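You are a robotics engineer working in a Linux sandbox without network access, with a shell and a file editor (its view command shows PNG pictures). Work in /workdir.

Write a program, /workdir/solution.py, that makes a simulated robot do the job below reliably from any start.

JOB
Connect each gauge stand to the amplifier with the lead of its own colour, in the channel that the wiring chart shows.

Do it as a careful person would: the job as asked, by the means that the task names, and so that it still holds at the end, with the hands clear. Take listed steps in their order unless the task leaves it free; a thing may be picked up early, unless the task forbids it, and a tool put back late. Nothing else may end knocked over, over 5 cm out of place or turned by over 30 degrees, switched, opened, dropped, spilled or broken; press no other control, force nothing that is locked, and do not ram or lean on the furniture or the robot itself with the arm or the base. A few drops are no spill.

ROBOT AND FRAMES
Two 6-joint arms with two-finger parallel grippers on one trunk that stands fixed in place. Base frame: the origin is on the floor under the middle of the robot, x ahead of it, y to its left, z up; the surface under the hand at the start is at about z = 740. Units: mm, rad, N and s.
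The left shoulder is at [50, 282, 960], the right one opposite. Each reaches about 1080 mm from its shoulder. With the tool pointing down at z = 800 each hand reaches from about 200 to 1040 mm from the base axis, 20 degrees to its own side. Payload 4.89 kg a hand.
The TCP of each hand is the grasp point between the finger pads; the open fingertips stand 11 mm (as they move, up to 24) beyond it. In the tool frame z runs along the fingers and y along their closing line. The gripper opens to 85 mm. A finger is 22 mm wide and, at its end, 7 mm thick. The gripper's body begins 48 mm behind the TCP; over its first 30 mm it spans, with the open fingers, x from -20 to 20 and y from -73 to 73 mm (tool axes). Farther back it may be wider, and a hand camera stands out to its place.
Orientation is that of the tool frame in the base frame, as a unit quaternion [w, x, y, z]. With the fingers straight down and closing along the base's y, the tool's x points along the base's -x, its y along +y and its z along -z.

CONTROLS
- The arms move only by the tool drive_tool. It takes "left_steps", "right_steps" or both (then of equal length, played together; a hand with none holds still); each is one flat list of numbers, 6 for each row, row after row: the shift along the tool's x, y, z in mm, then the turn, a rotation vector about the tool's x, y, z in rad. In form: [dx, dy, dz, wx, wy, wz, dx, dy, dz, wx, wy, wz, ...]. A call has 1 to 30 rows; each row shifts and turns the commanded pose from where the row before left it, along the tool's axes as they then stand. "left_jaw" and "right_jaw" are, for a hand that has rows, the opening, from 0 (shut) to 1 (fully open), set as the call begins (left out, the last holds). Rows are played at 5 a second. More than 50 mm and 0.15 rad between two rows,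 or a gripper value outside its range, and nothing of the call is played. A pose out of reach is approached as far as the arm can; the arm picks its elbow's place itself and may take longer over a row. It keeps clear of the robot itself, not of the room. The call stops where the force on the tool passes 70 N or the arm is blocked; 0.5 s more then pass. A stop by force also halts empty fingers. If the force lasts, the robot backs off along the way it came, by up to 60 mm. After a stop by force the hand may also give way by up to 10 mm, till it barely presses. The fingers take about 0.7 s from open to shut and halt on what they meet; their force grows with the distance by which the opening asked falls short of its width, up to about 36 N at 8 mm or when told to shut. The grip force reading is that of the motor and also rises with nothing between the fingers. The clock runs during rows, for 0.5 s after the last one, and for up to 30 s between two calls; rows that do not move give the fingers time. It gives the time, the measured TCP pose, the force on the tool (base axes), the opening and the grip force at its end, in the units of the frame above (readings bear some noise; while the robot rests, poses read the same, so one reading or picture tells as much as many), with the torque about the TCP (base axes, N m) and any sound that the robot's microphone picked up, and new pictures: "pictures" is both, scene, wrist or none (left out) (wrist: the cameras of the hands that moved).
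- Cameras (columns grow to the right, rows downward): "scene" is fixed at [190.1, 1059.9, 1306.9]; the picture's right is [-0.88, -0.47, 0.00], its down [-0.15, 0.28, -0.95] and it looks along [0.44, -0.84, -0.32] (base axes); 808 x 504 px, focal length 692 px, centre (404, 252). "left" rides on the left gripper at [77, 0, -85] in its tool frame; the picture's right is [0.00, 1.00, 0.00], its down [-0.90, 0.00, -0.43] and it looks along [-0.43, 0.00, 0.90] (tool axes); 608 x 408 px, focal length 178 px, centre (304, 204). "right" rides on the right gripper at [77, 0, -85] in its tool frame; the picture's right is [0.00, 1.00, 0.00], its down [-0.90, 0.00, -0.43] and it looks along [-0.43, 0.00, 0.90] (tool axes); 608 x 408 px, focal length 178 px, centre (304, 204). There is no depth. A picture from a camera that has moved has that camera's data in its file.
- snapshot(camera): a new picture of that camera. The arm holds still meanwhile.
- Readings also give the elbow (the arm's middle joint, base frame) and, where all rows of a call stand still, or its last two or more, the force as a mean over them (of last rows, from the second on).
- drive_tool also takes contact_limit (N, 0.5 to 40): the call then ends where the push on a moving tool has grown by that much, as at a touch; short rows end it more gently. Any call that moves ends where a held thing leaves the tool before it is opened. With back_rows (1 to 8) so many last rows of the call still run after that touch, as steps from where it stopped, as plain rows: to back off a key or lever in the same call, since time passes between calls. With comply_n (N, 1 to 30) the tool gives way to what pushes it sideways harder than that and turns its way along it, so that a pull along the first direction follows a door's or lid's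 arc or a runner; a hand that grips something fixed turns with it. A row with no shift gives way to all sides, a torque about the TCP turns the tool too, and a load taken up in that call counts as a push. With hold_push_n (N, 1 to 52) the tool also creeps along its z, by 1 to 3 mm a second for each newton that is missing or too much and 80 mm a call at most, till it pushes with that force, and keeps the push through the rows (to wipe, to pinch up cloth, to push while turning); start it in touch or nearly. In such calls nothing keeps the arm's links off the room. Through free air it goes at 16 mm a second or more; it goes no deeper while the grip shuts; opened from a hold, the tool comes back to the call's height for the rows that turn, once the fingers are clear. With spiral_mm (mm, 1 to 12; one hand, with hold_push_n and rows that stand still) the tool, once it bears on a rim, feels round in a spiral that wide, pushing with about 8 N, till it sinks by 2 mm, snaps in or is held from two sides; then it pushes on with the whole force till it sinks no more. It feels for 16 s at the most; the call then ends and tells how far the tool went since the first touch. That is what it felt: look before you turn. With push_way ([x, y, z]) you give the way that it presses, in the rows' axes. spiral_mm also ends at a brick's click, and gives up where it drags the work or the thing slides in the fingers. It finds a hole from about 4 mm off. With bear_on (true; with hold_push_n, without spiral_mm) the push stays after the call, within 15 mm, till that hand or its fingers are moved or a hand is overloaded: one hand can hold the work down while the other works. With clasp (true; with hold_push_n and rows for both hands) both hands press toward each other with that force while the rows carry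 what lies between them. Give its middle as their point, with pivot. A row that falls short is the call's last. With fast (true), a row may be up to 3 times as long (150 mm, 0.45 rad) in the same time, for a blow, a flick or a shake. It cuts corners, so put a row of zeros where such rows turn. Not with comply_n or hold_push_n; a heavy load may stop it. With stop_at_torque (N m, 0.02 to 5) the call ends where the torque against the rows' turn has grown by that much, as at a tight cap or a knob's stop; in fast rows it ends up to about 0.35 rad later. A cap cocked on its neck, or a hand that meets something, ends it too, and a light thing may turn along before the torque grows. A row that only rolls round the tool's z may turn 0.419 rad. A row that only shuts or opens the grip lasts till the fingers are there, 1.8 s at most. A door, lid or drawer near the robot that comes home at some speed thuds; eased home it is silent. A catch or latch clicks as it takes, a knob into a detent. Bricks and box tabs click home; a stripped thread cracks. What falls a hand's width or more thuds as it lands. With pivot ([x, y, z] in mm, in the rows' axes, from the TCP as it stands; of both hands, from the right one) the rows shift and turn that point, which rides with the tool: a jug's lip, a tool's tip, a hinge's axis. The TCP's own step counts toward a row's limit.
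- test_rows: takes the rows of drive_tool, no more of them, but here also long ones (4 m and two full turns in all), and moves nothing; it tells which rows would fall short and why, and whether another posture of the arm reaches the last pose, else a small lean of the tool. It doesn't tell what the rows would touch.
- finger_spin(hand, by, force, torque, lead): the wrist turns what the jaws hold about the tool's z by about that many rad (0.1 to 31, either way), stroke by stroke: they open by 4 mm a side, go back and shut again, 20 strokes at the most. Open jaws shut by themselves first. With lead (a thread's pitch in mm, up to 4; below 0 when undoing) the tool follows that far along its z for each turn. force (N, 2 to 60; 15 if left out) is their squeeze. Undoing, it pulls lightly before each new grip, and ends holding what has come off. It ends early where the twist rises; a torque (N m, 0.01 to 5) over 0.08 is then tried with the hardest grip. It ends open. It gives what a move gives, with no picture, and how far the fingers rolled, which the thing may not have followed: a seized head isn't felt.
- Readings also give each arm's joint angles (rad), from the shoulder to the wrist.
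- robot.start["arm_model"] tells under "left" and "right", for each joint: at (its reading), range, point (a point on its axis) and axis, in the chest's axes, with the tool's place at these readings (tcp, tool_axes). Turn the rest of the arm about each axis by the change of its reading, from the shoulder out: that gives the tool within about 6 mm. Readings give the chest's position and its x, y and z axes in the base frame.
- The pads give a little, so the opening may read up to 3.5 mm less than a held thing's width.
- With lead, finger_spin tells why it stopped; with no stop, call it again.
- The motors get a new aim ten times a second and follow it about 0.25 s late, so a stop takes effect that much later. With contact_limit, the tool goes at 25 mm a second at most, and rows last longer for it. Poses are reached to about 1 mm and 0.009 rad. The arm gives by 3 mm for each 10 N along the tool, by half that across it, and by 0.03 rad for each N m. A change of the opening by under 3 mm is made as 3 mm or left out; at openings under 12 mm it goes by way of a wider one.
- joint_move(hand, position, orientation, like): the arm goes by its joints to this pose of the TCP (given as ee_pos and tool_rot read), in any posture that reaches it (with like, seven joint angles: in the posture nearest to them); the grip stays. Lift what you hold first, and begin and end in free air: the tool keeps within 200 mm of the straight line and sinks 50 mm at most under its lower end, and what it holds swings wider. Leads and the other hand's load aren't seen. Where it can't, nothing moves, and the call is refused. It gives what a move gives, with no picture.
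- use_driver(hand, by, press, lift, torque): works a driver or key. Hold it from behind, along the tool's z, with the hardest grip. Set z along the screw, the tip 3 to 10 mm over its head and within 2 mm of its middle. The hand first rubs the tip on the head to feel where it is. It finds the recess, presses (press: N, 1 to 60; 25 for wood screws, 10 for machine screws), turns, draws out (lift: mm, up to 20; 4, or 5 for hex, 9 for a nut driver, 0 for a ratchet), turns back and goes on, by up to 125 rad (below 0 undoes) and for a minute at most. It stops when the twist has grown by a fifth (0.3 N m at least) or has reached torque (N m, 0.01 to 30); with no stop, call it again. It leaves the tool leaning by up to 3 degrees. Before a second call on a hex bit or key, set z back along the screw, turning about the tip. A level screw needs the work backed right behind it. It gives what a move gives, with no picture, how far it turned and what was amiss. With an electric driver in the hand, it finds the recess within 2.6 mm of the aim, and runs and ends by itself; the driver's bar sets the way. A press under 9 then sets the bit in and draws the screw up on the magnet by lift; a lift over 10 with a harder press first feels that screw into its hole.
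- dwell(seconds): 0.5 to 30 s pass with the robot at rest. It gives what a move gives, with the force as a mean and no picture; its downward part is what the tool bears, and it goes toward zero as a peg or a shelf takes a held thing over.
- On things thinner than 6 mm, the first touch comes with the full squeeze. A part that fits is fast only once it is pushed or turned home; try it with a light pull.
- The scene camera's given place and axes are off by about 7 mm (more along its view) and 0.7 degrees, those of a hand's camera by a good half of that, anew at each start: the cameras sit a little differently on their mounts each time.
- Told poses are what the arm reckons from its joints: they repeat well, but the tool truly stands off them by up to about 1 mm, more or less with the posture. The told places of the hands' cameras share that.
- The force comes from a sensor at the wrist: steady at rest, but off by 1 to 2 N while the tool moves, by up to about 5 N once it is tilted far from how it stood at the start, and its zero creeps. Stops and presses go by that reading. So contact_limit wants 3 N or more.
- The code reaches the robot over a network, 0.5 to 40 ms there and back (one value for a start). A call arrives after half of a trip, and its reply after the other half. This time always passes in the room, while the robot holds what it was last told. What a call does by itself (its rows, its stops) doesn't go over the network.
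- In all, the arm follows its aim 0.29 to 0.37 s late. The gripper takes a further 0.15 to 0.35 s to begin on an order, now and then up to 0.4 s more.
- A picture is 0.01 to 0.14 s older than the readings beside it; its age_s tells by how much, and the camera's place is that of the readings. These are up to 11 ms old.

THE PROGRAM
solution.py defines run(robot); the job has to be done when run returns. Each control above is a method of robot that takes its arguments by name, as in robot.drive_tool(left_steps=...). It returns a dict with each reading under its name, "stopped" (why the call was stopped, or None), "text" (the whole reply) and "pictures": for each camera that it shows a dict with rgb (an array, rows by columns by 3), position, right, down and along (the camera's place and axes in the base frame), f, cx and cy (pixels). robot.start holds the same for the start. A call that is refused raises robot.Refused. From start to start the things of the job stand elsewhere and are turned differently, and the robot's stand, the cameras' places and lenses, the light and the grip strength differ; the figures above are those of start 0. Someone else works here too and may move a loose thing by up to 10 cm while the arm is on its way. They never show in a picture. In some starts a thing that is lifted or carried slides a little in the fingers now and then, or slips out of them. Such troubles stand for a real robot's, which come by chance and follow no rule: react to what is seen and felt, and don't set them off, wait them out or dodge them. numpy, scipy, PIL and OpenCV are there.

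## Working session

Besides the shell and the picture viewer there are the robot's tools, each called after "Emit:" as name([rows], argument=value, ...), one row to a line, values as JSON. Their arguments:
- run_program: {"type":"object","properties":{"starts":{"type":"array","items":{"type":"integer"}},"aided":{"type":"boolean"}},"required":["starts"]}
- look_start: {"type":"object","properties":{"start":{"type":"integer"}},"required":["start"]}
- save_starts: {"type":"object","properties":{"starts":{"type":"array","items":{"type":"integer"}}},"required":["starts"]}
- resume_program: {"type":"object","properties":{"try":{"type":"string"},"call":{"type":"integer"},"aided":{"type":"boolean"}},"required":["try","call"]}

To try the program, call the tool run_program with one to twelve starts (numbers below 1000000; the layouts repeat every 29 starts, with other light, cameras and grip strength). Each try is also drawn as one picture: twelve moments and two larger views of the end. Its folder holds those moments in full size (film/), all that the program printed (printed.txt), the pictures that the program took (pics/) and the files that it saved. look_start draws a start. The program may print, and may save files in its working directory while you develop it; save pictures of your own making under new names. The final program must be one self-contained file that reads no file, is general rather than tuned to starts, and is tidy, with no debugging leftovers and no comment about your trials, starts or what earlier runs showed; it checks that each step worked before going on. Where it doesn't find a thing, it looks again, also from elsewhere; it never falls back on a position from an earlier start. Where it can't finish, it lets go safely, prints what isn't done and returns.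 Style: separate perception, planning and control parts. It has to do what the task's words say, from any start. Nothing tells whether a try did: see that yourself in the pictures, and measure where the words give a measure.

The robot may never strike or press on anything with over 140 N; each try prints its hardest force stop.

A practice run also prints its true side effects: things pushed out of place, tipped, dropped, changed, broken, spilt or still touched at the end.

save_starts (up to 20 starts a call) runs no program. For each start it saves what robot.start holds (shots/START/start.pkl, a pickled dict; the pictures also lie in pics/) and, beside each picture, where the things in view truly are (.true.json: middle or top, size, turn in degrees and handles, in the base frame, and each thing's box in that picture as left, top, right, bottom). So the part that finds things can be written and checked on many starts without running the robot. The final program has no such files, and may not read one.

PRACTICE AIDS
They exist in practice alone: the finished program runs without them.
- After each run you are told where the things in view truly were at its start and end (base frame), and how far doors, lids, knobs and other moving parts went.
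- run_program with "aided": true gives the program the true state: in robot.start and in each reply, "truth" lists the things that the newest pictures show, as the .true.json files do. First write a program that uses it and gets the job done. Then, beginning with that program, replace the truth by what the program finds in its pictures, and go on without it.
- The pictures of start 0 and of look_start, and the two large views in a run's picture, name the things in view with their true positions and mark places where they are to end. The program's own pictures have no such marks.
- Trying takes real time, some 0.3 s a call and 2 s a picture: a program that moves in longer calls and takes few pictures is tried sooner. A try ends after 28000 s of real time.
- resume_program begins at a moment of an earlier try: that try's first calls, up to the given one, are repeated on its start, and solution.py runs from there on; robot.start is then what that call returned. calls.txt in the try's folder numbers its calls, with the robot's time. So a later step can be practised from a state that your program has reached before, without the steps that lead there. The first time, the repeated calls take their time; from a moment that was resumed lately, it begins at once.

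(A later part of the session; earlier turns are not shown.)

Emit:
run_program(starts=[294,309,312,314,315,317,318,323,338,345,349,361])

```text
start 294: the program ran to its end; ended at 903 s after 428 calls; force stops 0; side effects: none; picture: runs/026_start294/film.png
truly, at the start (base frame, mm): red lead middle [754.0, -279.0, 743.0]; red plug middle [727.0, -125.0, 747.0], turned 8.0 degrees; red plug middle [769.0, -124.0, 747.0], turned 8.0 degrees; blue lead middle [872.0, 240.0, 743.0]; blue plug middle [809.0, 101.0, 747.0], turned -21.0 degrees; blue plug middle [847.0, 84.0, 747.0], turned 156.0 degrees; yellow lead middle [755.0, 131.0, 743.0]; yellow plug middle [733.0, -23.0, 747.0], turned 173.0 degrees; yellow plug middle [775.0, -23.0, 747.0], turned 4.0 degrees; green lead middle [853.0, -366.0, 743.0]; green plug middle [822.0, -228.0, 747.0], turned 31.0 degrees; green plug middle [860.0, -210.0, 747.0], turned -157.0 degrees; gauge stand middle [945.0, 121.0, 834.0], turned -83.0 degrees
truly, at the end (base frame, mm): red lead middle [785.0, 125.0, 764.0]; red plug middle [879.0, -23.0, 785.0], turned -37.0 degrees; red plug middle [917.0, 261.0, 785.0], turned 94.0 degrees; blue lead middle [740.0, -14.0, 757.0]; blue plug middle [877.0, -123.0, 785.0], turned -93.0 degrees; blue plug middle [881.0, 113.0, 785.0], turned -91.0 degrees; yellow lead middle [777.0, -110.0, 768.0]; yellow plug middle [878.0, 27.0, 785.0], turned -174.0 degrees; yellow plug middle [913.0, -241.0, 785.0], turned 86.0 degrees; green lead middle [746.0, -197.0, 760.0]; green plug middle [877.0, -73.0, 785.0], turned -88.0 degrees; green plug middle [865.0, -361.0, 785.0], turned 1.0 degrees
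All four stands are connected.

start 309: the program ran to its end; ended at 790 s after 379 calls; force stops 0; side effects: none; picture: runs/026_start309/film.png
truly, at the start (base frame, mm): red lead middle [779.0, -410.0, 743.0]; red plug middle [711.0, -270.0, 747.0], turned 24.0 degrees; red plug middle [751.0, -257.0, 747.0], turned 24.0 degrees; blue lead middle [824.0, 160.0, 743.0]; blue plug middle [802.0, 6.0, 747.0], turned 5.0 degrees; blue plug middle [844.0, 5.0, 747.0], turned 178.0 degrees; yellow lead middle [716.0, 201.0, 743.0]; yellow plug middle [721.0, 46.0, 747.0], turned -177.0 degrees; yellow plug middle [763.0, 53.0, 747.0], turned 14.0 degrees; green lead middle [818.0, -254.0, 743.0]; green plug middle [787.0, -101.0, 747.0], turned 10.0 degrees; green plug middle [829.0, -99.0, 747.0], turned -179.0 degrees; gauge stand middle [915.0, 222.0, 834.0], turned -79.0 degrees
truly, at the end (base frame, mm): red lead middle [753.0, 52.0, 764.0]; red plug middle [876.0, -78.0, 785.0], turned -60.0 degrees; red plug middle [852.0, 210.0, 785.0], turned 101.0 degrees; blue lead middle [771.0, -48.0, 760.0]; blue plug middle [886.0, -178.0, 785.0], turned -89.0 degrees; blue plug middle [928.0, 76.0, 785.0], turned -95.0 degrees; yellow lead middle [773.0, -150.0, 764.0]; yellow plug middle [871.0, -28.0, 785.0], turned 108.0 degrees; yellow plug middle [920.0, -263.0, 785.0], turned 66.0 degrees; green lead middle [756.0, -273.0, 759.0]; green plug middle [880.0, -128.0, 785.0], turned -81.0 degrees; green plug middle [898.0, -408.0, 785.0], turned 78.0 degrees
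All four stands are connected.

start 312: the program ran to its end; ended at 882 s after 394 calls; force stops 0; side effects: none; picture: runs/026_start312/film.png
truly, at the start (base frame, mm): red lead middle [769.0, -92.0, 743.0]; red plug middle [720.0, 52.0, 747.0], turned 21.0 degrees; red plug middle [760.0, 66.0, 747.0], turned 20.0 degrees; blue lead middle [833.0, 312.0, 743.0]; blue plug middle [806.0, 158.0, 747.0], turned 4.0 degrees; blue plug middle [848.0, 157.0, 747.0], turned 176.0 degrees; yellow lead middle [747.0, 383.0, 743.0]; yellow plug middle [722.0, 229.0, 747.0], turned 172.0 degrees; yellow plug middle [764.0, 228.0, 747.0], turned 3.0 degrees; green lead middle [828.0, -199.0, 743.0]; green plug middle [799.0, -46.0, 747.0], turned 12.0 degrees; green plug middle [841.0, -44.0, 747.0], turned 179.0 degrees
truly, at the end (base frame, mm): red lead middle [777.0, 271.0, 770.0]; red plug middle [875.0, 124.0, 785.0], turned -1.0 degrees; red plug middle [925.0, 406.0, 785.0], turned 89.0 degrees; blue lead middle [736.0, 147.0, 758.0]; blue plug middle [877.0, 24.0, 785.0], turned -97.0 degrees; blue plug middle [862.0, 290.0, 785.0], turned 94.0 degrees; yellow lead middle [756.0, 44.0, 765.0]; yellow plug middle [872.0, 174.0, 785.0], turned 107.0 degrees; yellow plug middle [880.0, -89.0, 785.0], turned 88.0 degrees; green lead middle [748.0, -71.0, 770.0]; green plug middle [875.0, 74.0, 785.0], turned -92.0 degrees; green plug middle [875.0, -218.0, 785.0], turned -97.0 degrees
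All four stands are connected.

start 314: the program ran to its end; ended at 758 s after 372 calls; force stops 0; side effects: none; picture: runs/026_start314/film.png
truly, at the start (base frame, mm): red lead middle [645.0, -268.0, 743.0]; red plug middle [618.0, -114.0, 747.0], turned 8.0 degrees; red plug middle [660.0, -113.0, 747.0], turned 9.0 degrees; blue lead middle [727.0, 253.0, 743.0]; blue plug middle [700.0, 100.0, 747.0], turned 3.0 degrees; blue plug middle [741.0, 98.0, 747.0], turned 176.0 degrees; yellow lead middle [643.0, 311.0, 743.0]; yellow plug middle [608.0, 159.0, 747.0], turned 168.0 degrees; yellow plug middle [650.0, 155.0, 747.0], turned -1.0 degrees; green lead middle [714.0, -161.0, 743.0]; green plug middle [694.0, -6.0, 747.0], turned 6.0 degrees; green plug middle [737.0, -7.0, 747.0], turned 177.0 degrees; gauge stand middle [844.0, -317.0, 834.0], turned -95.0 degrees; gauge stand middle [886.0, 299.0, 834.0], turned -92.0 degrees; gauge stand middle [898.0, 189.0, 834.0], turned -81.0 degrees; gauge stand middle [870.0, -203.0, 834.0], turned -102.0 degrees
truly, at the end (base frame, mm): red lead middle [687.0, 161.0, 765.0]; red plug middle [767.0, 12.0, 785.0], turned 80.0 degrees; red plug middle [822.0, 301.0, 785.0], turned 91.0 degrees; blue lead middle [674.0, 50.0, 761.0]; blue plug middle [778.0, -87.0, 785.0], turned -89.0 degrees; blue plug middle [835.0, 179.0, 785.0], turned -97.0 degrees; yellow lead middle [664.0, -71.0, 764.0]; yellow plug middle [763.0, 62.0, 785.0], turned -135.0 degrees; yellow plug middle [808.0, -190.0, 785.0], turned 84.0 degrees; green lead middle [642.0, -175.0, 759.0]; green plug middle [772.0, -38.0, 785.0], turned -83.0 degrees; green plug middle [781.0, -311.0, 785.0], turned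 -89.0 degrees; gauge stand middle [844.0, -317.0, 834.0], turned -95.0 degrees
All four stands are connected.

start 315: the program ran to its end; ended at 864 s after 431 calls; force stops 0; side effects: none; picture: runs/026_start315/film.png
truly, at the start (base frame, mm): red lead middle [706.0, -181.0, 743.0]; red plug middle [657.0, -34.0, 747.0], turned 16.0 degrees; red plug middle [698.0, -26.0, 747.0], turned 17.0 degrees; blue lead middle [794.0, 331.0, 743.0]; blue plug middle [774.0, 182.0, 747.0], turned -7.0 degrees; blue plug middle [815.0, 175.0, 747.0], turned 169.0 degrees; yellow lead middle [679.0, 296.0, 743.0]; yellow plug middle [680.0, 141.0, 747.0], turned -179.0 degrees; yellow plug middle [721.0, 147.0, 747.0], turned 12.0 degrees; green lead middle [791.0, -117.0, 743.0]; green plug middle [755.0, 28.0, 747.0], turned 22.0 degrees; green plug middle [795.0, 41.0, 747.0], turned -164.0 degrees; gauge stand middle [875.0, -201.0, 834.0], turned -111.0 degrees; gauge stand middle [882.0, 280.0, 834.0], turned -77.0 degrees
truly, at the end (base frame, mm): red lead middle [722.0, 252.0, 764.0]; red plug middle [836.0, 123.0, 785.0], turned 68.0 degrees; red plug middle [845.0, 389.0, 785.0], turned 102.0 degrees; blue lead middle [693.0, 120.0, 759.0]; blue plug middle [836.0, 23.0, 785.0], turned 96.0 degrees; blue plug middle [821.0, 266.0, 785.0], turned 105.0 degrees; yellow lead middle [718.0, 45.0, 768.0]; yellow plug middle [836.0, 173.0, 785.0], turned -167.0 degrees; yellow plug middle [841.0, -77.0, 785.0], turned 101.0 degrees; green lead middle [696.0, -37.0, 773.0]; green plug middle [836.0, 73.0, 785.0], turned -91.0 degrees; green plug middle [815.0, -178.0, 785.0], turned -10.0 degrees
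Trying again: the fingers shut to 7.2 mm, not on the plug alone.
All four stands are connected.

start 317: the program ran to its end; ended at 888 s after 452 calls; force stops 0; side effects: none; picture: runs/026_start317/film.png
truly, at the start (base frame, mm): red lead middle [649.0, -274.0, 743.0]; red plug middle [629.0, -119.0, 747.0], turned 5.0 degrees; red plug middle [671.0, -120.0, 747.0], turned 6.0 degrees; blue lead middle [736.0, 249.0, 743.0]; blue plug middle [701.0, 97.0, 747.0], turned 1.0 degrees; blue plug middle [743.0, 93.0, 747.0], turned 173.0 degrees; yellow lead middle [653.0, 247.0, 743.0]; yellow plug middle [617.0, 96.0, 747.0], turned 168.0 degrees; yellow plug middle [659.0, 91.0, 747.0], turned -2.0 degrees; green lead middle [738.0, -211.0, 743.0]; green plug middle [721.0, -59.0, 747.0], turned 8.0 degrees; green plug middle [763.0, -55.0, 747.0], turned -176.0 degrees; gauge stand middle [829.0, -195.0, 834.0], turned -97.0 degrees; gauge stand middle [879.0, -316.0, 834.0], turned -102.0 degrees
truly, at the end (base frame, mm): red lead middle [669.0, 163.0, 764.0]; red plug middle [783.0, 36.0, 785.0], turned 13.0 degrees; red plug middle [780.0, 311.0, 785.0], turned 99.0 degrees; blue lead middle [644.0, 60.0, 758.0]; blue plug middle [785.0, -64.0, 785.0], turned 105.0 degrees; blue plug middle [777.0, 188.0, 785.0], turned 153.0 degrees; yellow lead middle [658.0, -43.0, 764.0]; yellow plug middle [784.0, 86.0, 785.0], turned 95.0 degrees; yellow plug middle [765.0, -187.0, 785.0], turned 84.0 degrees; green lead middle [673.0, -155.0, 766.0]; green plug middle [785.0, -14.0, 785.0], turned -90.0 degrees; green plug middle [817.0, -303.0, 785.0], turned 77.0 degrees; gauge stand middle [842.0, 326.0, 834.0], turned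 -76.0 degrees
Trying again: something lies under the fingers.
All four stands are connected.

start 318: the program ran to its end; ended at 730 s after 377 calls; force stops 0; side effects: none; picture: runs/026_start318/film.png
truly, at the start (base frame, mm): red lead middle [634.0, -268.0, 743.0]; red plug middle [614.0, -114.0, 747.0], turned 5.0 degrees; red plug middle [656.0, -114.0, 747.0], turned 6.0 degrees; blue lead middle [725.0, 166.0, 743.0]; blue plug middle [707.0, 14.0, 747.0], turned -2.0 degrees; blue plug middle [750.0, 10.0, 747.0], turned 179.0 degrees; yellow lead middle [649.0, 145.0, 743.0]; yellow plug middle [622.0, -12.0, 747.0], turned 0.0 degrees; yellow plug middle [665.0, -5.0, 747.0], turned 2.0 degrees; green lead middle [710.0, -331.0, 743.0]; green plug middle [707.0, -176.0, 747.0], turned 0.0 degrees; green plug middle [749.0, -180.0, 747.0], turned 171.0 degrees; gauge stand middle [827.0, 123.0, 834.0], turned -99.0 degrees; gauge stand middle [852.0, 253.0, 834.0], turned -86.0 degrees; gauge stand middle [856.0, -239.0, 834.0], turned -116.0 degrees; gauge amplifier middle [841.0, -50.0, 776.0], turned -92.0 degrees
truly, at the end (base frame, mm): red lead middle [668.0, 111.0, 765.0]; red plug middle [778.0, -22.0, 785.0], turned -55.0 degrees; red plug middle [788.0, 248.0, 785.0], turned 96.0 degrees; blue lead middle [634.0, 10.0, 757.0]; blue plug middle [774.0, -122.0, 785.0], turned -98.0 degrees; blue plug middle [764.0, 132.0, 785.0], turned -101.0 degrees; yellow lead middle [665.0, -84.0, 766.0]; yellow plug middle [780.0, 27.0, 785.0], turned 93.0 degrees; yellow plug middle [799.0, -211.0, 785.0], turned 66.0 degrees; green lead middle [653.0, -209.0, 770.0]; green plug middle [776.0, -72.0, 785.0],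 turned -93.0 degrees; green plug middle [788.0, -355.0, 785.0], turned 49.0 degrees; gauge stand middle [850.0, -372.0, 834.0], turned -105.0 degrees
All four stands are connected.

start 323: the program ran to its end; ended at 959 s after 467 calls; force stops 0; side effects: none; picture: runs/026_start323/film.png
truly, at the start (base frame, mm): red lead middle [754.0, -279.0, 743.0]; red plug middle [727.0, -125.0, 747.0], turned 8.0 degrees; red plug middle [769.0, -124.0, 747.0], turned 8.0 degrees; blue lead middle [872.0, 240.0, 743.0]; blue plug middle [809.0, 101.0, 747.0], turned -21.0 degrees; blue plug middle [847.0, 84.0, 747.0], turned 156.0 degrees; yellow lead middle [755.0, 131.0, 743.0]; yellow plug middle [733.0, -23.0, 747.0], turned 173.0 degrees; yellow plug middle [775.0, -23.0, 747.0], turned 4.0 degrees; green lead middle [853.0, -366.0, 743.0]; green plug middle [822.0, -228.0, 747.0], turned 31.0 degrees; green plug middle [860.0, -210.0, 747.0], turned -157.0 degrees; gauge stand middle [928.0, -375.0, 834.0], turned -102.0 degrees; gauge stand middle [976.0, -247.0, 834.0], turned -95.0 degrees
truly, at the end (base frame, mm): red lead middle [781.0, 127.0, 762.0]; red plug middle [878.0, -22.0, 785.0], turned -69.0 degrees; red plug middle [916.0, 261.0, 785.0], turned 92.0 degrees; blue lead middle [741.0, -17.0, 759.0]; blue plug middle [877.0, -122.0, 785.0], turned -99.0 degrees; blue plug middle [882.0, 111.0, 785.0], turned -84.0 degrees; yellow lead middle [778.0, -110.0, 768.0]; yellow plug middle [878.0, 28.0, 785.0], turned 101.0 degrees; yellow plug middle [912.0, -241.0, 785.0], turned 85.0 degrees; green lead middle [747.0, -197.0, 760.0]; green plug middle [876.0, -72.0, 785.0], turned -88.0 degrees; green plug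 middle [866.0, -362.0, 785.0], turned 44.0 degrees
Trying again: the blue lead caught on something.
All four stands are connected.

start 338: the program ran to its end; ended at 839 s after 424 calls; force stops 0; side effects: none; picture: runs/026_start338/film.png
truly, at the start (base frame, mm): red lead middle [779.0, -410.0, 743.0]; red plug middle [711.0, -270.0, 747.0], turned 24.0 degrees; red plug middle [751.0, -257.0, 747.0], turned 24.0 degrees; blue lead middle [824.0, 160.0, 743.0]; blue plug middle [802.0, 6.0, 747.0], turned 5.0 degrees; blue plug middle [844.0, 5.0, 747.0], turned 178.0 degrees; yellow lead middle [716.0, 201.0, 743.0]; yellow plug middle [721.0, 46.0, 747.0], turned -177.0 degrees; yellow plug middle [763.0, 53.0, 747.0], turned 14.0 degrees; green lead middle [818.0, -254.0, 743.0]; green plug middle [787.0, -101.0, 747.0], turned 10.0 degrees; green plug middle [829.0, -99.0, 747.0], turned -179.0 degrees; gauge stand middle [915.0, 222.0, 834.0], turned -79.0 degrees; gauge stand middle [962.0, -409.0, 834.0], turned -91.0 degrees
truly, at the end (base frame, mm): red lead middle [755.0, 50.0, 764.0]; red plug middle [878.0, -79.0, 785.0], turned 80.0 degrees; red plug middle [852.0, 210.0, 785.0], turned 101.0 degrees; blue lead middle [774.0, -50.0, 760.0]; blue plug middle [891.0, -178.0, 785.0], turned -86.0 degrees; blue plug middle [929.0, 76.0, 785.0], turned -93.0 degrees; yellow lead middle [773.0, -152.0, 763.0]; yellow plug middle [872.0, -30.0, 785.0], turned 124.0 degrees; yellow plug middle [920.0, -263.0, 785.0], turned 65.0 degrees; green lead middle [758.0, -274.0, 759.0]; green plug middle [884.0, -129.0, 785.0], turned -80.0 degrees; green plug middle [899.0, -408.0, 785.0], turned 82.0 degrees
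All four stands are connected.

start 345: the program ran to its end; ended at 776 s after 358 calls; force stops 0; side effects: none; picture: runs/026_start345/film.png
truly, at the start (base frame, mm): red lead middle [673.0, -268.0, 743.0]; red plug middle [622.0, -121.0, 747.0], turned -169.0 degrees; red plug middle [663.0, -112.0, 747.0], turned -169.0 degrees; blue lead middle [701.0, 197.0, 743.0]; blue plug middle [696.0, 41.0, 747.0], turned 12.0 degrees; blue plug middle [737.0, 45.0, 747.0], turned -176.0 degrees; yellow lead middle [623.0, 149.0, 743.0]; yellow plug middle [595.0, -4.0, 747.0], turned 171.0 degrees; yellow plug middle [637.0, -6.0, 747.0], turned 1.0 degrees; green lead middle [726.0, -382.0, 751.0]; green plug middle [710.0, -266.0, 747.0], turned -165.0 degrees; green plug middle [750.0, -253.0, 747.0], turned -164.0 degrees; gauge stand middle [853.0, -412.0, 834.0], turned -96.0 degrees; gauge stand middle [844.0, -285.0, 834.0], turned -88.0 degrees; gauge stand middle [860.0, 77.0, 834.0], turned -105.0 degrees; gauge stand middle [874.0, 223.0, 834.0], turned -73.0 degrees
truly, at the end (base frame, mm): red lead middle [696.0, 54.0, 766.0]; red plug middle [806.0, -79.0, 785.0], turned -82.0 degrees; red plug middle [814.0, 204.0, 785.0], turned 113.0 degrees; blue lead middle [674.0, -37.0, 758.0]; blue plug middle [810.0, -179.0, 785.0], turned 94.0 degrees; blue plug middle [798.0, 94.0, 785.0], turned 85.0 degrees; yellow lead middle [675.0, -154.0, 762.0]; yellow plug middle [805.0, -29.0, 785.0], turned 117.0 degrees; yellow plug middle [780.0, -287.0, 785.0], turned 95.0 degrees; green lead middle [695.0, -232.0, 769.0]; green plug middle [808.0, -129.0, 785.0], turned -85.0 degrees; green plug middle [790.0, -405.0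, 785.0], turned 82.0 degrees; gauge stand middle [853.0, -412.0, 834.0], turned -96.0 degrees; gauge stand middle [844.0, -285.0, 834.0], turned -88.0 degrees
All four stands are connected.

start 349: the program ran to its end; ended at 896 s after 395 calls; force stops 0; side effects: none; picture: runs/026_start349/film.png
truly, at the start (base frame, mm): red lead middle [586.0, -271.0, 742.0]; red plug middle [605.0, -116.0, 747.0], turned -15.0 degrees; red plug middle [645.0, -127.0, 747.0], turned -15.0 degrees; blue lead middle [768.0, 269.0, 743.0]; blue plug middle [755.0, 114.0, 747.0], turned 9.0 degrees; blue plug middle [797.0, 116.0, 747.0], turned -179.0 degrees; yellow lead middle [579.0, 125.0, 736.0]; yellow plug middle [634.0, -20.0, 747.0], turned -148.0 degrees; yellow plug middle [670.0, 1.0, 747.0], turned -149.0 degrees; green lead middle [791.0, -370.0, 743.0]; green plug middle [742.0, -223.0, 747.0], turned 17.0 degrees; green plug middle [784.0, -215.0, 747.0], turned -172.0 degrees; gauge amplifier middle [836.0, -50.0, 776.0], turned -90.0 degrees; gauge stand middle [880.0, 268.0, 834.0], turned -88.0 degrees; gauge stand middle [905.0, 143.0, 834.0], turned -85.0 degrees
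truly, at the end (base frame, mm): red lead middle [677.0, 127.0, 770.0]; red plug middle [772.0, -25.0, 785.0], turned 84.0 degrees; red plug middle [816.0, 266.0, 785.0], turned 89.0 degrees; blue lead middle [674.0, 20.0, 760.0]; blue plug middle [772.0, -125.0, 785.0], turned -92.0 degrees; blue plug middle [841.0, 138.0, 785.0], turned -101.0 degrees; yellow lead middle [673.0, -98.0, 764.0]; yellow plug middle [772.0, 25.0, 785.0], turned 99.0 degrees; yellow plug middle [817.0, -214.0, 785.0], turned 78.0 degrees; green lead middle [683.0, -226.0, 758.0]; green plug middle [773.0, -75.0, 785.0], turned 86.0 degrees; green plug middle [850.0, -357.0, 785.0], turned 71.0 degrees
All four stands are connected.

start 361: the program ran to its end; ended at 884 s after 413 calls; force stops 0; side effects: none; picture: runs/026_start361/film.png
truly, at the start (base frame, mm): red lead middle [655.0, -173.0, 743.0]; red plug middle [611.0, -22.0, 747.0], turned -171.0 degrees; red plug middle [652.0, -20.0, 747.0], turned -170.0 degrees; blue lead middle [697.0, 178.0, 743.0]; blue plug middle [699.0, 22.0, 747.0], turned 14.0 degrees; blue plug middle [740.0, 28.0, 747.0], turned -174.0 degrees; yellow lead middle [615.0, 237.0, 743.0]; yellow plug middle [607.0, 81.0, 747.0], turned 178.0 degrees; yellow plug middle [649.0, 85.0, 747.0], turned 9.0 degrees; green lead middle [654.0, -263.0, 744.0]; green plug middle [695.0, -111.0, 747.0], turned -39.0 degrees; green plug middle [735.0, -133.0, 747.0], turned 164.0 degrees; gauge stand middle [850.0, 300.0, 834.0], turned -102.0 degrees; gauge stand middle [838.0, 182.0, 834.0], turned -89.0 degrees; gauge stand middle [838.0, -175.0, 834.0], turned -97.0 degrees
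truly, at the end (base frame, mm): red lead middle [666.0, 171.0, 769.0]; red plug middle [795.0, 27.0, 785.0], turned -78.0 degrees; red plug middle [789.0, 313.0, 785.0], turned 76.0 degrees; blue lead middle [657.0, 38.0, 759.0]; blue plug middle [808.0, -72.0, 785.0], turned -106.0 degrees; blue plug middle [774.0, 181.0, 785.0], turned -96.0 degrees; yellow lead middle [657.0, -42.0, 762.0]; yellow plug middle [787.0, 76.0, 785.0], turned 115.0 degrees; yellow plug middle [774.0, -168.0, 785.0], turned 86.0 degrees; green lead middle [704.0, -166.0, 761.0]; green plug middle [833.0, -305.0, 785.0], turned -106.0 degrees; green plug middle [801.0, -23.0, 785.0], turned -51.0 degrees; gauge stand middle [850.0, 300.0, 834.0], turned -102.0 degrees
All four stands are connected.
```

```bash
cd /workdir/dev; python3 s.py '026_*' | grep -E '\[#|!|THUD|BUG' | cut -c1-200; python3 s.py '025_*' | grep -E '!|THUD|BUG|askew' | cut -c1-200; grep -c thud /workdir/runs/02[456]_*/notes.txt | grep -v ':0'; for f in /workdir/runs/026_*/notes.txt; do grep -m1 ^calibrate $f | cut -c18-70; done | tr '\n' ' '
```

```text
#146 p32 b(817,187,-99)->b1 L t28 s134 RELAYb(712,200,-99) [#154 fingers shut to 7.2 mm, not on plug alone]
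#49 p19 g(764,-64,95)->g1 L t35 s-134 RELAYg(676,-120,95) => g1 L t28 s-134 a0 o50 RELAYg(688,-120,96) [#55 something lies under fingers]
#162 p37 b(835,99,8)->a4 L s-15 RELAYb(796,60,8) => a4 L t20 s165 a0 o35 RELAYb(748,20,-110) back50 [#171 blue lead caught on something] [#172 blue lead caught on something]
#49 p19 g(760,-255,81)->g1 R t35 s-34 => g1 R t35 s-34 a-6 o46 held(2,-4°) ! ! SNAP F13/d28.1
#46 p19 g(794,1,90)->g1 R t35 s-34 a7 lean27 => g1 R t35 s-34 a0 o39 lean27 held(5,0°) held(0,-6°) [#56 green plug sits askew in fingers]
({'a': 21, 'r': 2, 'y': 4, 'g': 2, 'b': 3}, [[-0.9, 5 ({'a': 27, 'r': 4, 'y': 4, 'g': 4, 'b': 4}, [[-1.7, 1 ({'a': 29, 'r': 4, 'y': 4, 'g': 2, 'b': 4}, [[-1.1, 1 ({'a': 30, 'r': 5, 'y': 5, 'g': 4, 'b': 5}, [[-2.5, 0 ({'a': 29, 'r': 2, 'y': 5, 'g': 5, 'b': 3}, [[-2.0, 0 ({'a': 33, 'r': 4, 'y': 5, 'g': 5, 'b': 4}, [[3.3, 3. ({'a': 34, 'r': 4, 'y': 5, 'g': 3, 'b': 4}, [[-3.1, 1 ({'a': 28, 'r': 3, 'y': 4, 'g': 3, 'b': 3}, [[-2.8, 5 ({'a': 27, 'r': 4, 'y': 4, 'g': 4, 'b': 4}, [[-1.9, 0 ({'a': 31, 'r': 5, 'y': 5, 'g': 4, 'b': 4}, [[-1.4, 4 ({'a': 32, 'r': 3, 'y': 5, 'g': 3, 'b': 5}, [[-0.2, - ({'a': 31, 'r': 2, 'y': 5, 'g': 5, 'b': 4}, [[-1.5, 1 
```

```bash
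cd /workdir/dev; cat build.sh; ./build.sh final; wc /workdir/solution.py; awk 'length>120' /workdir/solution.py | wc -l; python -m pyflakes /workdir/solution.py 2>&1 | head; grep -n "open(\|pickle\|truth\|start 0\|trial" /workdir/solution.py | head
```

```text
#!/bin/bash
cd /workdir/dev; cat parts/p*.py > sol.py
[ "$1" = dbg ] && cat sol.py debug.py > ../solution.py
[ "$1" = final ] && cp sol.py ../solution.py
python3 -c "import sol"
  2142  11972 104168 /workdir/solution.py
0
python3.13: No module named pyflakes
```

```bash
cd /workdir; sed -n 1,420p solution.py
```

```text
"""Wire four gauge stands to the amplifier as the wiring chart shows.

The file has four parts: perception (pictures to places), planning (places to
grips and routes), control (guarded arm moves) and the job that joins them.
Lengths are in mm, angles in rad and forces in N, all in the base frame.
"""
import contextlib
import functools
import itertools
import math
from dataclasses import dataclass, field, replace

import cv2
import numpy as np
from scipy import ndimage, optimize, spatial
from scipy.spatial.transform import Rotation

# ----------------------------------------------------------------------------
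# Dimensions and geometry
# ----------------------------------------------------------------------------

rad = math.radians
UP = np.array([0.0, 0.0, 1.0])
SIDES = {"left": 1, "right": -1}
HUES = {"red": 2, "yellow": 48, "green": 122, "blue": 213}
AMPLIFIER = "amplifier"

BENCH = 740.0
SOCKET_HEIGHT = 45.0
CHANNEL_STEP = 50.0
CHANNEL_OFFSETS = (75.0, 25.0, -25.0, -75.0)    # channels 1 to 4, to the left
BOX_DEPTH = 110.0
BARREL_RADIUS, BARREL_HALF = 7.0, 17.5
PIN_RADIUS, PIN_TIP = 3.0, 45.5                 # along a plug, from its barrel's middle
BOOT_RADIUS, BOOT_END = 4.0, -27.5
HOME_DEPTH = PIN_TIP - BARREL_HALF
CORD_RADIUS = 2.3
CAMERA_PLACE = np.array([77.0, 0.0, -85.0])     # tool frame
ACROSS = np.array([0.0, 1.0, 0.0])              # tool frame: the fingers' closing line


def other_hand(hand):
    return "left" if hand == "right" else "right"


def heading(yaw):
    return np.array([math.cos(yaw), math.sin(yaw), 0.0])


def level_axes(yaw):
    """Columns: ahead, left and up for something that is turned by yaw."""
    return np.column_stack([heading(yaw), heading(yaw + math.pi / 2), UP])


def wrap(angle):
    return (angle + math.pi) % (2 * math.pi) - math.pi


def turn_matrix(vector):
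    return Rotation.from_rotvec(vector).as_matrix()


def turn_vector(matrix):
    return Rotation.from_matrix(matrix).as_rotvec()


def tool_axes(yaw, tilt):
    """Fingers point down, swung forward by tilt toward yaw; the camera trails."""
    z = math.sin(tilt) * heading(yaw) - math.cos(tilt) * UP
    x = -math.cos(tilt) * heading(yaw) - math.sin(tilt) * UP
    return np.column_stack([x, heading(yaw + math.pi / 2), z])


def lattice(*axes):
    return np.array(list(itertools.product(*axes)), float)


def fingertip(opening):
    """How far the fingertips stand beyond the TCP."""
    return 24.0 - 0.92 * (57.15 - math.sqrt(57.15 ** 2 - (opening / 2 - 4.9) ** 2))


@functools.lru_cache(maxsize=None)
def gripper_balls(opening):
    """The hand with its camera as balls: rows of x, y, z, radius (tool frame)."""
    tip, inner = fingertip(opening), opening / 2
    joint = np.array([inner + 25.0, tip - 49.0])
    knuckle = np.array([56.0 + 0.08 * opening, -64.0 - 0.27 * opening])
    half = [(x, inner + 3.5, tip - back, 3.5) for x in (-7.5, 0, 7.5) for back in (3.5, 10)]
    half += [(x, inner + 7.0, tip - back, 7.0) for x in (-5, 5) for back in (18, 27, 36)]
    half += [(x, inner + 15.0, tip - 42.0, 7.0) for x in (-6, 6)]
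    for share in np.linspace(0, 1, 5):
        half += [(x, *(joint + share * (knuckle - joint)), 8.0) for x in (-6, 6)]
        half += [(x, inner + 8.0 + share * (5.0 - inner), tip - 46.0 - 50.0 * share, 8.0)
                 for x in (-12, 12)]
    half += [(0, 22.0, -72.0, 23.0), (0, 42.0, -84.0, 14.0)]
    balls = half + [(x, -y, z, r) for x, y, z, r in half]
    balls += [(0, 0, z, 42.0) for z in range(-110, -280, -28)]
    balls += [(88.0, 0, -100.0, 32.0), (55.0, 0, -115.0, 20.0)]
    return np.array(balls, float)


@dataclass
class Pose:
    position: np.ndarray
    axes: np.ndarray

    def moved(self, shift):
        return Pose(self.position + shift, self.axes)

    def raised(self, distance):
        """Moved upward between the fingers: straight up unless the hand leans sideways."""
        way = UP - self.axes[2, 1] * self.axes[:, 1]
        return self.moved(distance * way / np.linalg.norm(way))

    def rolled(self, plug, lean):
        """Leant sideways about a plug's axis."""
        turn = turn_matrix(lean * plug.axis)
        return Pose(plug.centre + turn @ (self.position - plug.centre), turn @ self.axes)

    def to_base(self, points):
        return self.position + np.asarray(points) @ self.axes.T

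    def to_tool(self, points):
        return (np.asarray(points) - self.position) @ self.axes

    @property
    def angles(self):
        """Yaw, tilt and sideways lean."""
        return Rotation.from_matrix(self.axes @ tool_axes(0, 0)).as_euler("ZYX") * [1, -1, 1]

    def toward(self, other, share):
        """A pose in between; the wrist turns by way of straight ahead."""
        angles = self.angles + share * (other.angles - self.angles)
        axes = Rotation.from_euler("ZYX", angles * [1, -1, 1]).as_matrix() @ tool_axes(0, 0)
        return Pose(self.position + share * (other.position - self.position), axes)

    def gap(self, other):
        """Distance and angle to another pose."""
        return (np.linalg.norm(other.position - self.position),
                np.linalg.norm(other.angles - self.angles))


def subdivide(poses, step, turn):
    """The poses after the first, with more between them: step mm and turn rad apart at most."""
    fine = []
    for start, end in zip(poses, poses[1:]):
        distance, angle = start.gap(end)
        count = max(1, math.ceil(distance / step), math.ceil(angle / turn))
        fine += [start.toward(end, (k + 1) / count) for k in range(count)]
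    return fine


@dataclass
class Box:
    """A gauge stand (named by its colour) or the amplifier.

    x, y is the middle of its front face; yaw is the way that a plug goes in.
    """
    name: str
    x: float
    y: float
    yaw: float
    rough: bool = False     # placed without a sight of a socket

    @property
    def half_width(self):
        return 105.0 if self.name == AMPLIFIER else 40.0

    @property
    def offsets(self):
        return CHANNEL_OFFSETS if self.name == AMPLIFIER else (0.0,)

    def place(self, points):
        """From (into the box, to the left, above the bench) to the base frame."""
        return np.array([self.x, self.y, BENCH]) + np.asarray(points) @ level_axes(self.yaw).T

    def local(self, points):
        return (np.asarray(points) - [self.x, self.y, BENCH]) @ level_axes(self.yaw)

    def socket(self, index=0):
        return self.place([0.0, self.offsets[index], SOCKET_HEIGHT])

    def blocks(self):
        """Its solid parts, each as lowest and highest corner in its own frame."""
        body = ((0, -self.half_width, 0), (BOX_DEPTH, self.half_width, 72))
        return [body] if self.name == AMPLIFIER else [body, ((26, -38, 70), (BOX_DEPTH, 24, 192))]


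@dataclass
class Plug:
    """A plug: the middle of its barrel and the way that its pin points."""
    colour: str
    centre: np.ndarray
    axis: np.ndarray
    score: float = 0.0

    @property
    def yaw(self):
        return math.atan2(self.axis[1], self.axis[0])

    def along(self, distance):
        return self.centre + np.multiply.outer(distance, self.axis)

    def balls(self):
        """The plug as balls: rows of x, y, z, radius."""
        places, radii = np.array([(-24, 4), (-12, 7), (-6, 7), (0, 7), (6, 7), (12, 7),
                                  (24, 3), (33, 3), (42.5, 3)]).T
        return np.column_stack([self.along(places), radii])

    def in_tool(self, tool):
        return replace(self, centre=tool.to_tool(self.centre), axis=self.axis @ tool.axes)

    def in_base(self, tool):
        return replace(self, centre=tool.to_base(self.centre), axis=tool.axes @ self.axis)


def lying_plug(colour, x, y, yaw, score=0.0):
    return Plug(colour, np.array([x, y, BENCH + BARREL_RADIUS]), heading(yaw), score)


def entering_plug(colour, box, index, depth):
    """A plug in line with a socket, with its pin's tip depth mm inside."""
    axis = heading(box.yaw)
    return Plug(colour, box.socket(index) + (depth - PIN_TIP) * axis, axis)


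# ----------------------------------------------------------------------------
# Perception: pictures
# ----------------------------------------------------------------------------

class Picture:
    """A hand camera's picture, white-balanced, with its projection.

    mount is the camera's live correction: a shift and a turn in its own axes.
    """

    def __init__(self, data, hand, tool, opening, mount):
        self.hand, self.tool, self.opening, self.mount = hand, tool, opening, mount
        self.told_position = np.array(data["position"], float)
        told = np.array([data["right"], data["down"], data["along"]], float)
        self.told_axes = Rotation.from_matrix(told).as_matrix()
        self.f = data["f"]
        self.middle = np.array([data["cx"], data["cy"]]) - 0.5
        self.rgb = self._balanced(np.asarray(data["rgb"], np.float32))
        self.bright = self.rgb.max(axis=2)
        self.pale = self.rgb.min(axis=2)
        self.colour, self.chroma = self._colours()
        self.clear = self._not_gripper()

    @staticmethod
    def _balanced(rgb):
        """Scale the channels so that the grey bench and walls come out as 1."""
        pixels = cv2.blur(rgb, (5, 5))[::4, ::4].reshape(-1, 3)
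        high = pixels.max(axis=1)
        greyish = high - pixels.min(axis=1) < 0.3 * high
        lit = greyish & (high >= np.percentile(high[greyish], 65))
        return rgb / np.median(pixels[lit], axis=0).astype(np.float32)

    def _colours(self):
        """For each lead colour: how surely a pixel has it, and how much of it."""
        smooth = cv2.GaussianBlur(self.rgb, (0, 0), 0.6)
        hue = cv2.cvtColor(cv2.GaussianBlur(self.rgb, (0, 0), 0.8), cv2.COLOR_RGB2HSV)[..., 0]
        spread = smooth.max(axis=2) - smooth.min(axis=2)
        vivid = np.clip((spread / (smooth.max(axis=2) + 0.15) - 0.09) / 0.16, 0, 1)
        colour, chroma = {}, {}
        for name, middle in HUES.items():
            off = np.abs((hue - middle + 180) % 360 - 180)
            window = np.clip(((24 if name in ("red", "yellow") else 40) - off) / 8, 0, 1)
            colour[name], chroma[name] = vivid * window, spread * window
        return colour, chroma

    def _not_gripper(self):
        balls = gripper_balls(round(self.opening))
        pixels, depth = self.project(self.tool.to_base(balls[:, :3]))
        slack = 2.5 if self.mount.any() else 7.0
        mask = np.ones(self.bright.shape, np.float32)
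        for (u, v), z, radius in zip(pixels, depth, balls[:, 3]):
            if z > radius + 10:
                cv2.circle(mask, (round(u), round(v)), round((radius + slack) * self.f / z), 0, -1)
        mask[round(self.middle[1] + 0.6 * self.f):] = 0
        return mask

    def frame(self, mount=None):
        """The camera's place and its axes (rows: right, down, along)."""
        mount = self.mount if mount is None else mount
        return (self.told_position + mount[:3] @ self.told_axes,
                turn_matrix(mount[3:]) @ self.told_axes)

    @property
    def eye(self):
        return self.frame()[0]

    def project(self, points, mount=None):
        position, axes = self.frame(mount)
        local = (np.asarray(points) - position) @ axes.T
        depth = local[..., 2]
        pixels = local[..., :2] * self.f / np.maximum(depth, 1.0)[..., None] + self.middle
        return pixels, depth

    def ray(self, pixels):
        flat = (np.asarray(pixels, float) - self.middle) / self.f
        return np.concatenate([flat, np.ones_like(flat[..., :1])], axis=-1) @ self.frame()[1]

    def on_level(self, pixels, height):
        ray = self.ray(pixels)
        return self.eye + ray * ((height - self.eye[2]) / ray[..., 2:])

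    @staticmethod
    def read(layer, pixels, outside=0.0, order=1):
        where = np.moveaxis(np.asarray(pixels)[..., ::-1], -1, 0)
        return ndimage.map_coordinates(layer, where, order=order, cval=outside)

    def sample(self, layer, points):
        return self.read(layer, self.project(points)[0])

    def hull_mask(self, points, grow=0):
        """The pixels that the convex hull of some points covers."""
        mask = np.zeros(self.bright.shape, np.uint8)
        pixels, depth = self.project(points)
        if (depth > 10).sum() >= 3:
            hull = cv2.convexHull(np.clip(pixels[depth > 10], -5000, 5000).round().astype(np.int32))
            cv2.fillConvexPoly(mask, hull, 1)
            if grow:
                cv2.polylines(mask, [hull], True, 1, 2 * grow + 1)
        return mask > 0


def polish(score, start, steps, rounds=60):
    """Climb to the nearest peak of score; steps gives the scale of each unknown."""
    steps = np.asarray(steps, float)
    simplex = np.vstack([np.zeros(len(steps)), np.eye(len(steps))])
    best = optimize.minimize(lambda x: -score(start + x * steps), simplex[0], method="Nelder-Mead",
                             options={"initial_simplex": simplex, "xatol": 0.03, "fatol": 1e-4,
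                                      "maxfev": rounds * len(steps)})
    return start + best.x * steps, -best.fun


# ----------------------------------------------------------------------------
# Perception: stands, amplifier and sockets
# ----------------------------------------------------------------------------

def box_pattern(picture, name):
    """What a box looks like: groups of (layer, points in its own frame, weight)."""
    if name == AMPLIFIER:
        dark = np.clip((0.95 - picture.bright) / 0.3, 0, 1) * picture.clear
        white = np.clip((picture.pale - 0.7) / 0.25, 0, 1) * picture.clear
        rows = (50, 62, 74, 86, 96)
        meters = [y + d for y in CHANNEL_OFFSETS for d in (-7, 0, 7)]
        strips = [y + d for y in (-50, 0, 50) for d in (-6, 0, 6)] + [-98, -93, 93, 98]
        return [(dark, lattice(rows, meters, [72]), 0.4),
                (white, lattice(rows, strips, [72]), 0.3),
                (white, lattice([7, 35], range(-95, 96, 10), [72]), 0.3)]
    paint = picture.colour[name] * picture.clear
    label = (1 - picture.colour[name]) * np.clip(picture.pale / 0.35, 0, 1) * picture.clear
    across = range(-32, 33, 8)
    around = np.vstack([lattice([-6], across, [0]), lattice(range(10, 101, 15), [-47, 47], [70])])
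    frame = np.vstack([lattice([0], across, [6]), lattice([0], [-34, 34], [10, 15, 20, 25])])
    return [(paint, lattice([0], across, [29, 36, 55, 63]), 0.25),
            (paint, np.vstack([lattice([8, 18], across, [70]),
                               lattice(range(30, 101, 10), [-32, -26, 26, 32], [70])]), 0.25),
            (paint, frame, 0.2),
            (label, lattice([0], range(-27, 28, 6), [12, 17, 22]), 0.3),
            (paint, around, -0.3)]


def pattern_scores(picture, pattern, places):
    """How well a pattern fits at each of the places (rows of x, y, yaw)."""
    cos, sin = np.cos(places[:, 2:]), np.sin(places[:, 2:])
    total = 0.0
    for layer, points, weight in pattern:
        ahead, left, height = points.T
        world = np.stack(np.broadcast_arrays(places[:, :1] + cos * ahead - sin * left,
                                             places[:, 1:2] + sin * ahead + cos * left,
                                             BENCH + height), axis=-1)
        total = total + weight * picture.sample(layer, world).mean(axis=1)
    return total


def box_seeds(picture, name):
    """Rough places of the front face, from blobs of paint or from the dark meters."""
    if name == AMPLIFIER:
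        spots = lattice(np.arange(680, 1030, 9), np.arange(-330, 331, 7), rad(1) * np.arange(-24, 25, 12))
        thinned = [(layer, points[::4], weight) for layer, points, weight in box_pattern(picture, name)]
        scores = pattern_scores(picture, thinned, spots)
        seeds = []
        for spot in spots[np.argsort(-scores)[:60], :2]:
            if all(np.linalg.norm(spot - other) > 20 for other in seeds):
                seeds.append(spot)
        return seeds[:4]
    solid = cv2.morphologyEx((picture.colour[name] * picture.clear > 0.5).astype(np.uint8),
                             cv2.MORPH_OPEN, np.ones((5, 5), np.uint8))
    _, _, stats, centres = cv2.connectedComponentsWithStats(solid)
    seeds = []
    for index in 1 + np.argsort(-stats[1:, cv2.CC_STAT_AREA])[:5]:
        spot = picture.on_level(centres[index], BENCH + 55)
        if picture.ray(centres[index])[2] < 0 and 600 < spot[0] < 1150 and abs(spot[1]) < 750:
            seeds.append(spot[:2] - [20, 0])
    return seeds[:2]


def find_box(picture, name):
    """The best fit of a stand or the amplifier in one picture: (box, score)."""
    pattern = box_pattern(picture, name)
    reach = 12 if name == AMPLIFIER else 48
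    shifts = np.arange(-reach, reach + 1, 6)
    best = (None, 0.0)
    for x, y in box_seeds(picture, name):
        places = lattice(x + shifts, y + shifts, rad(1) * np.arange(-40, 41, 10))
        start = places[np.argmax(pattern_scores(picture, pattern, places))]
        place, score = polish(lambda p: pattern_scores(picture, pattern, p[None])[0], start, (3, 3, 0.08))
        if score > best[1]:
            best = (Box(name, *place), score)
    return best


def find_boxes(pictures, names, least=0.7):
    """The named boxes that the pictures show, each from its best picture."""
    found = {}
    for name in names:
```

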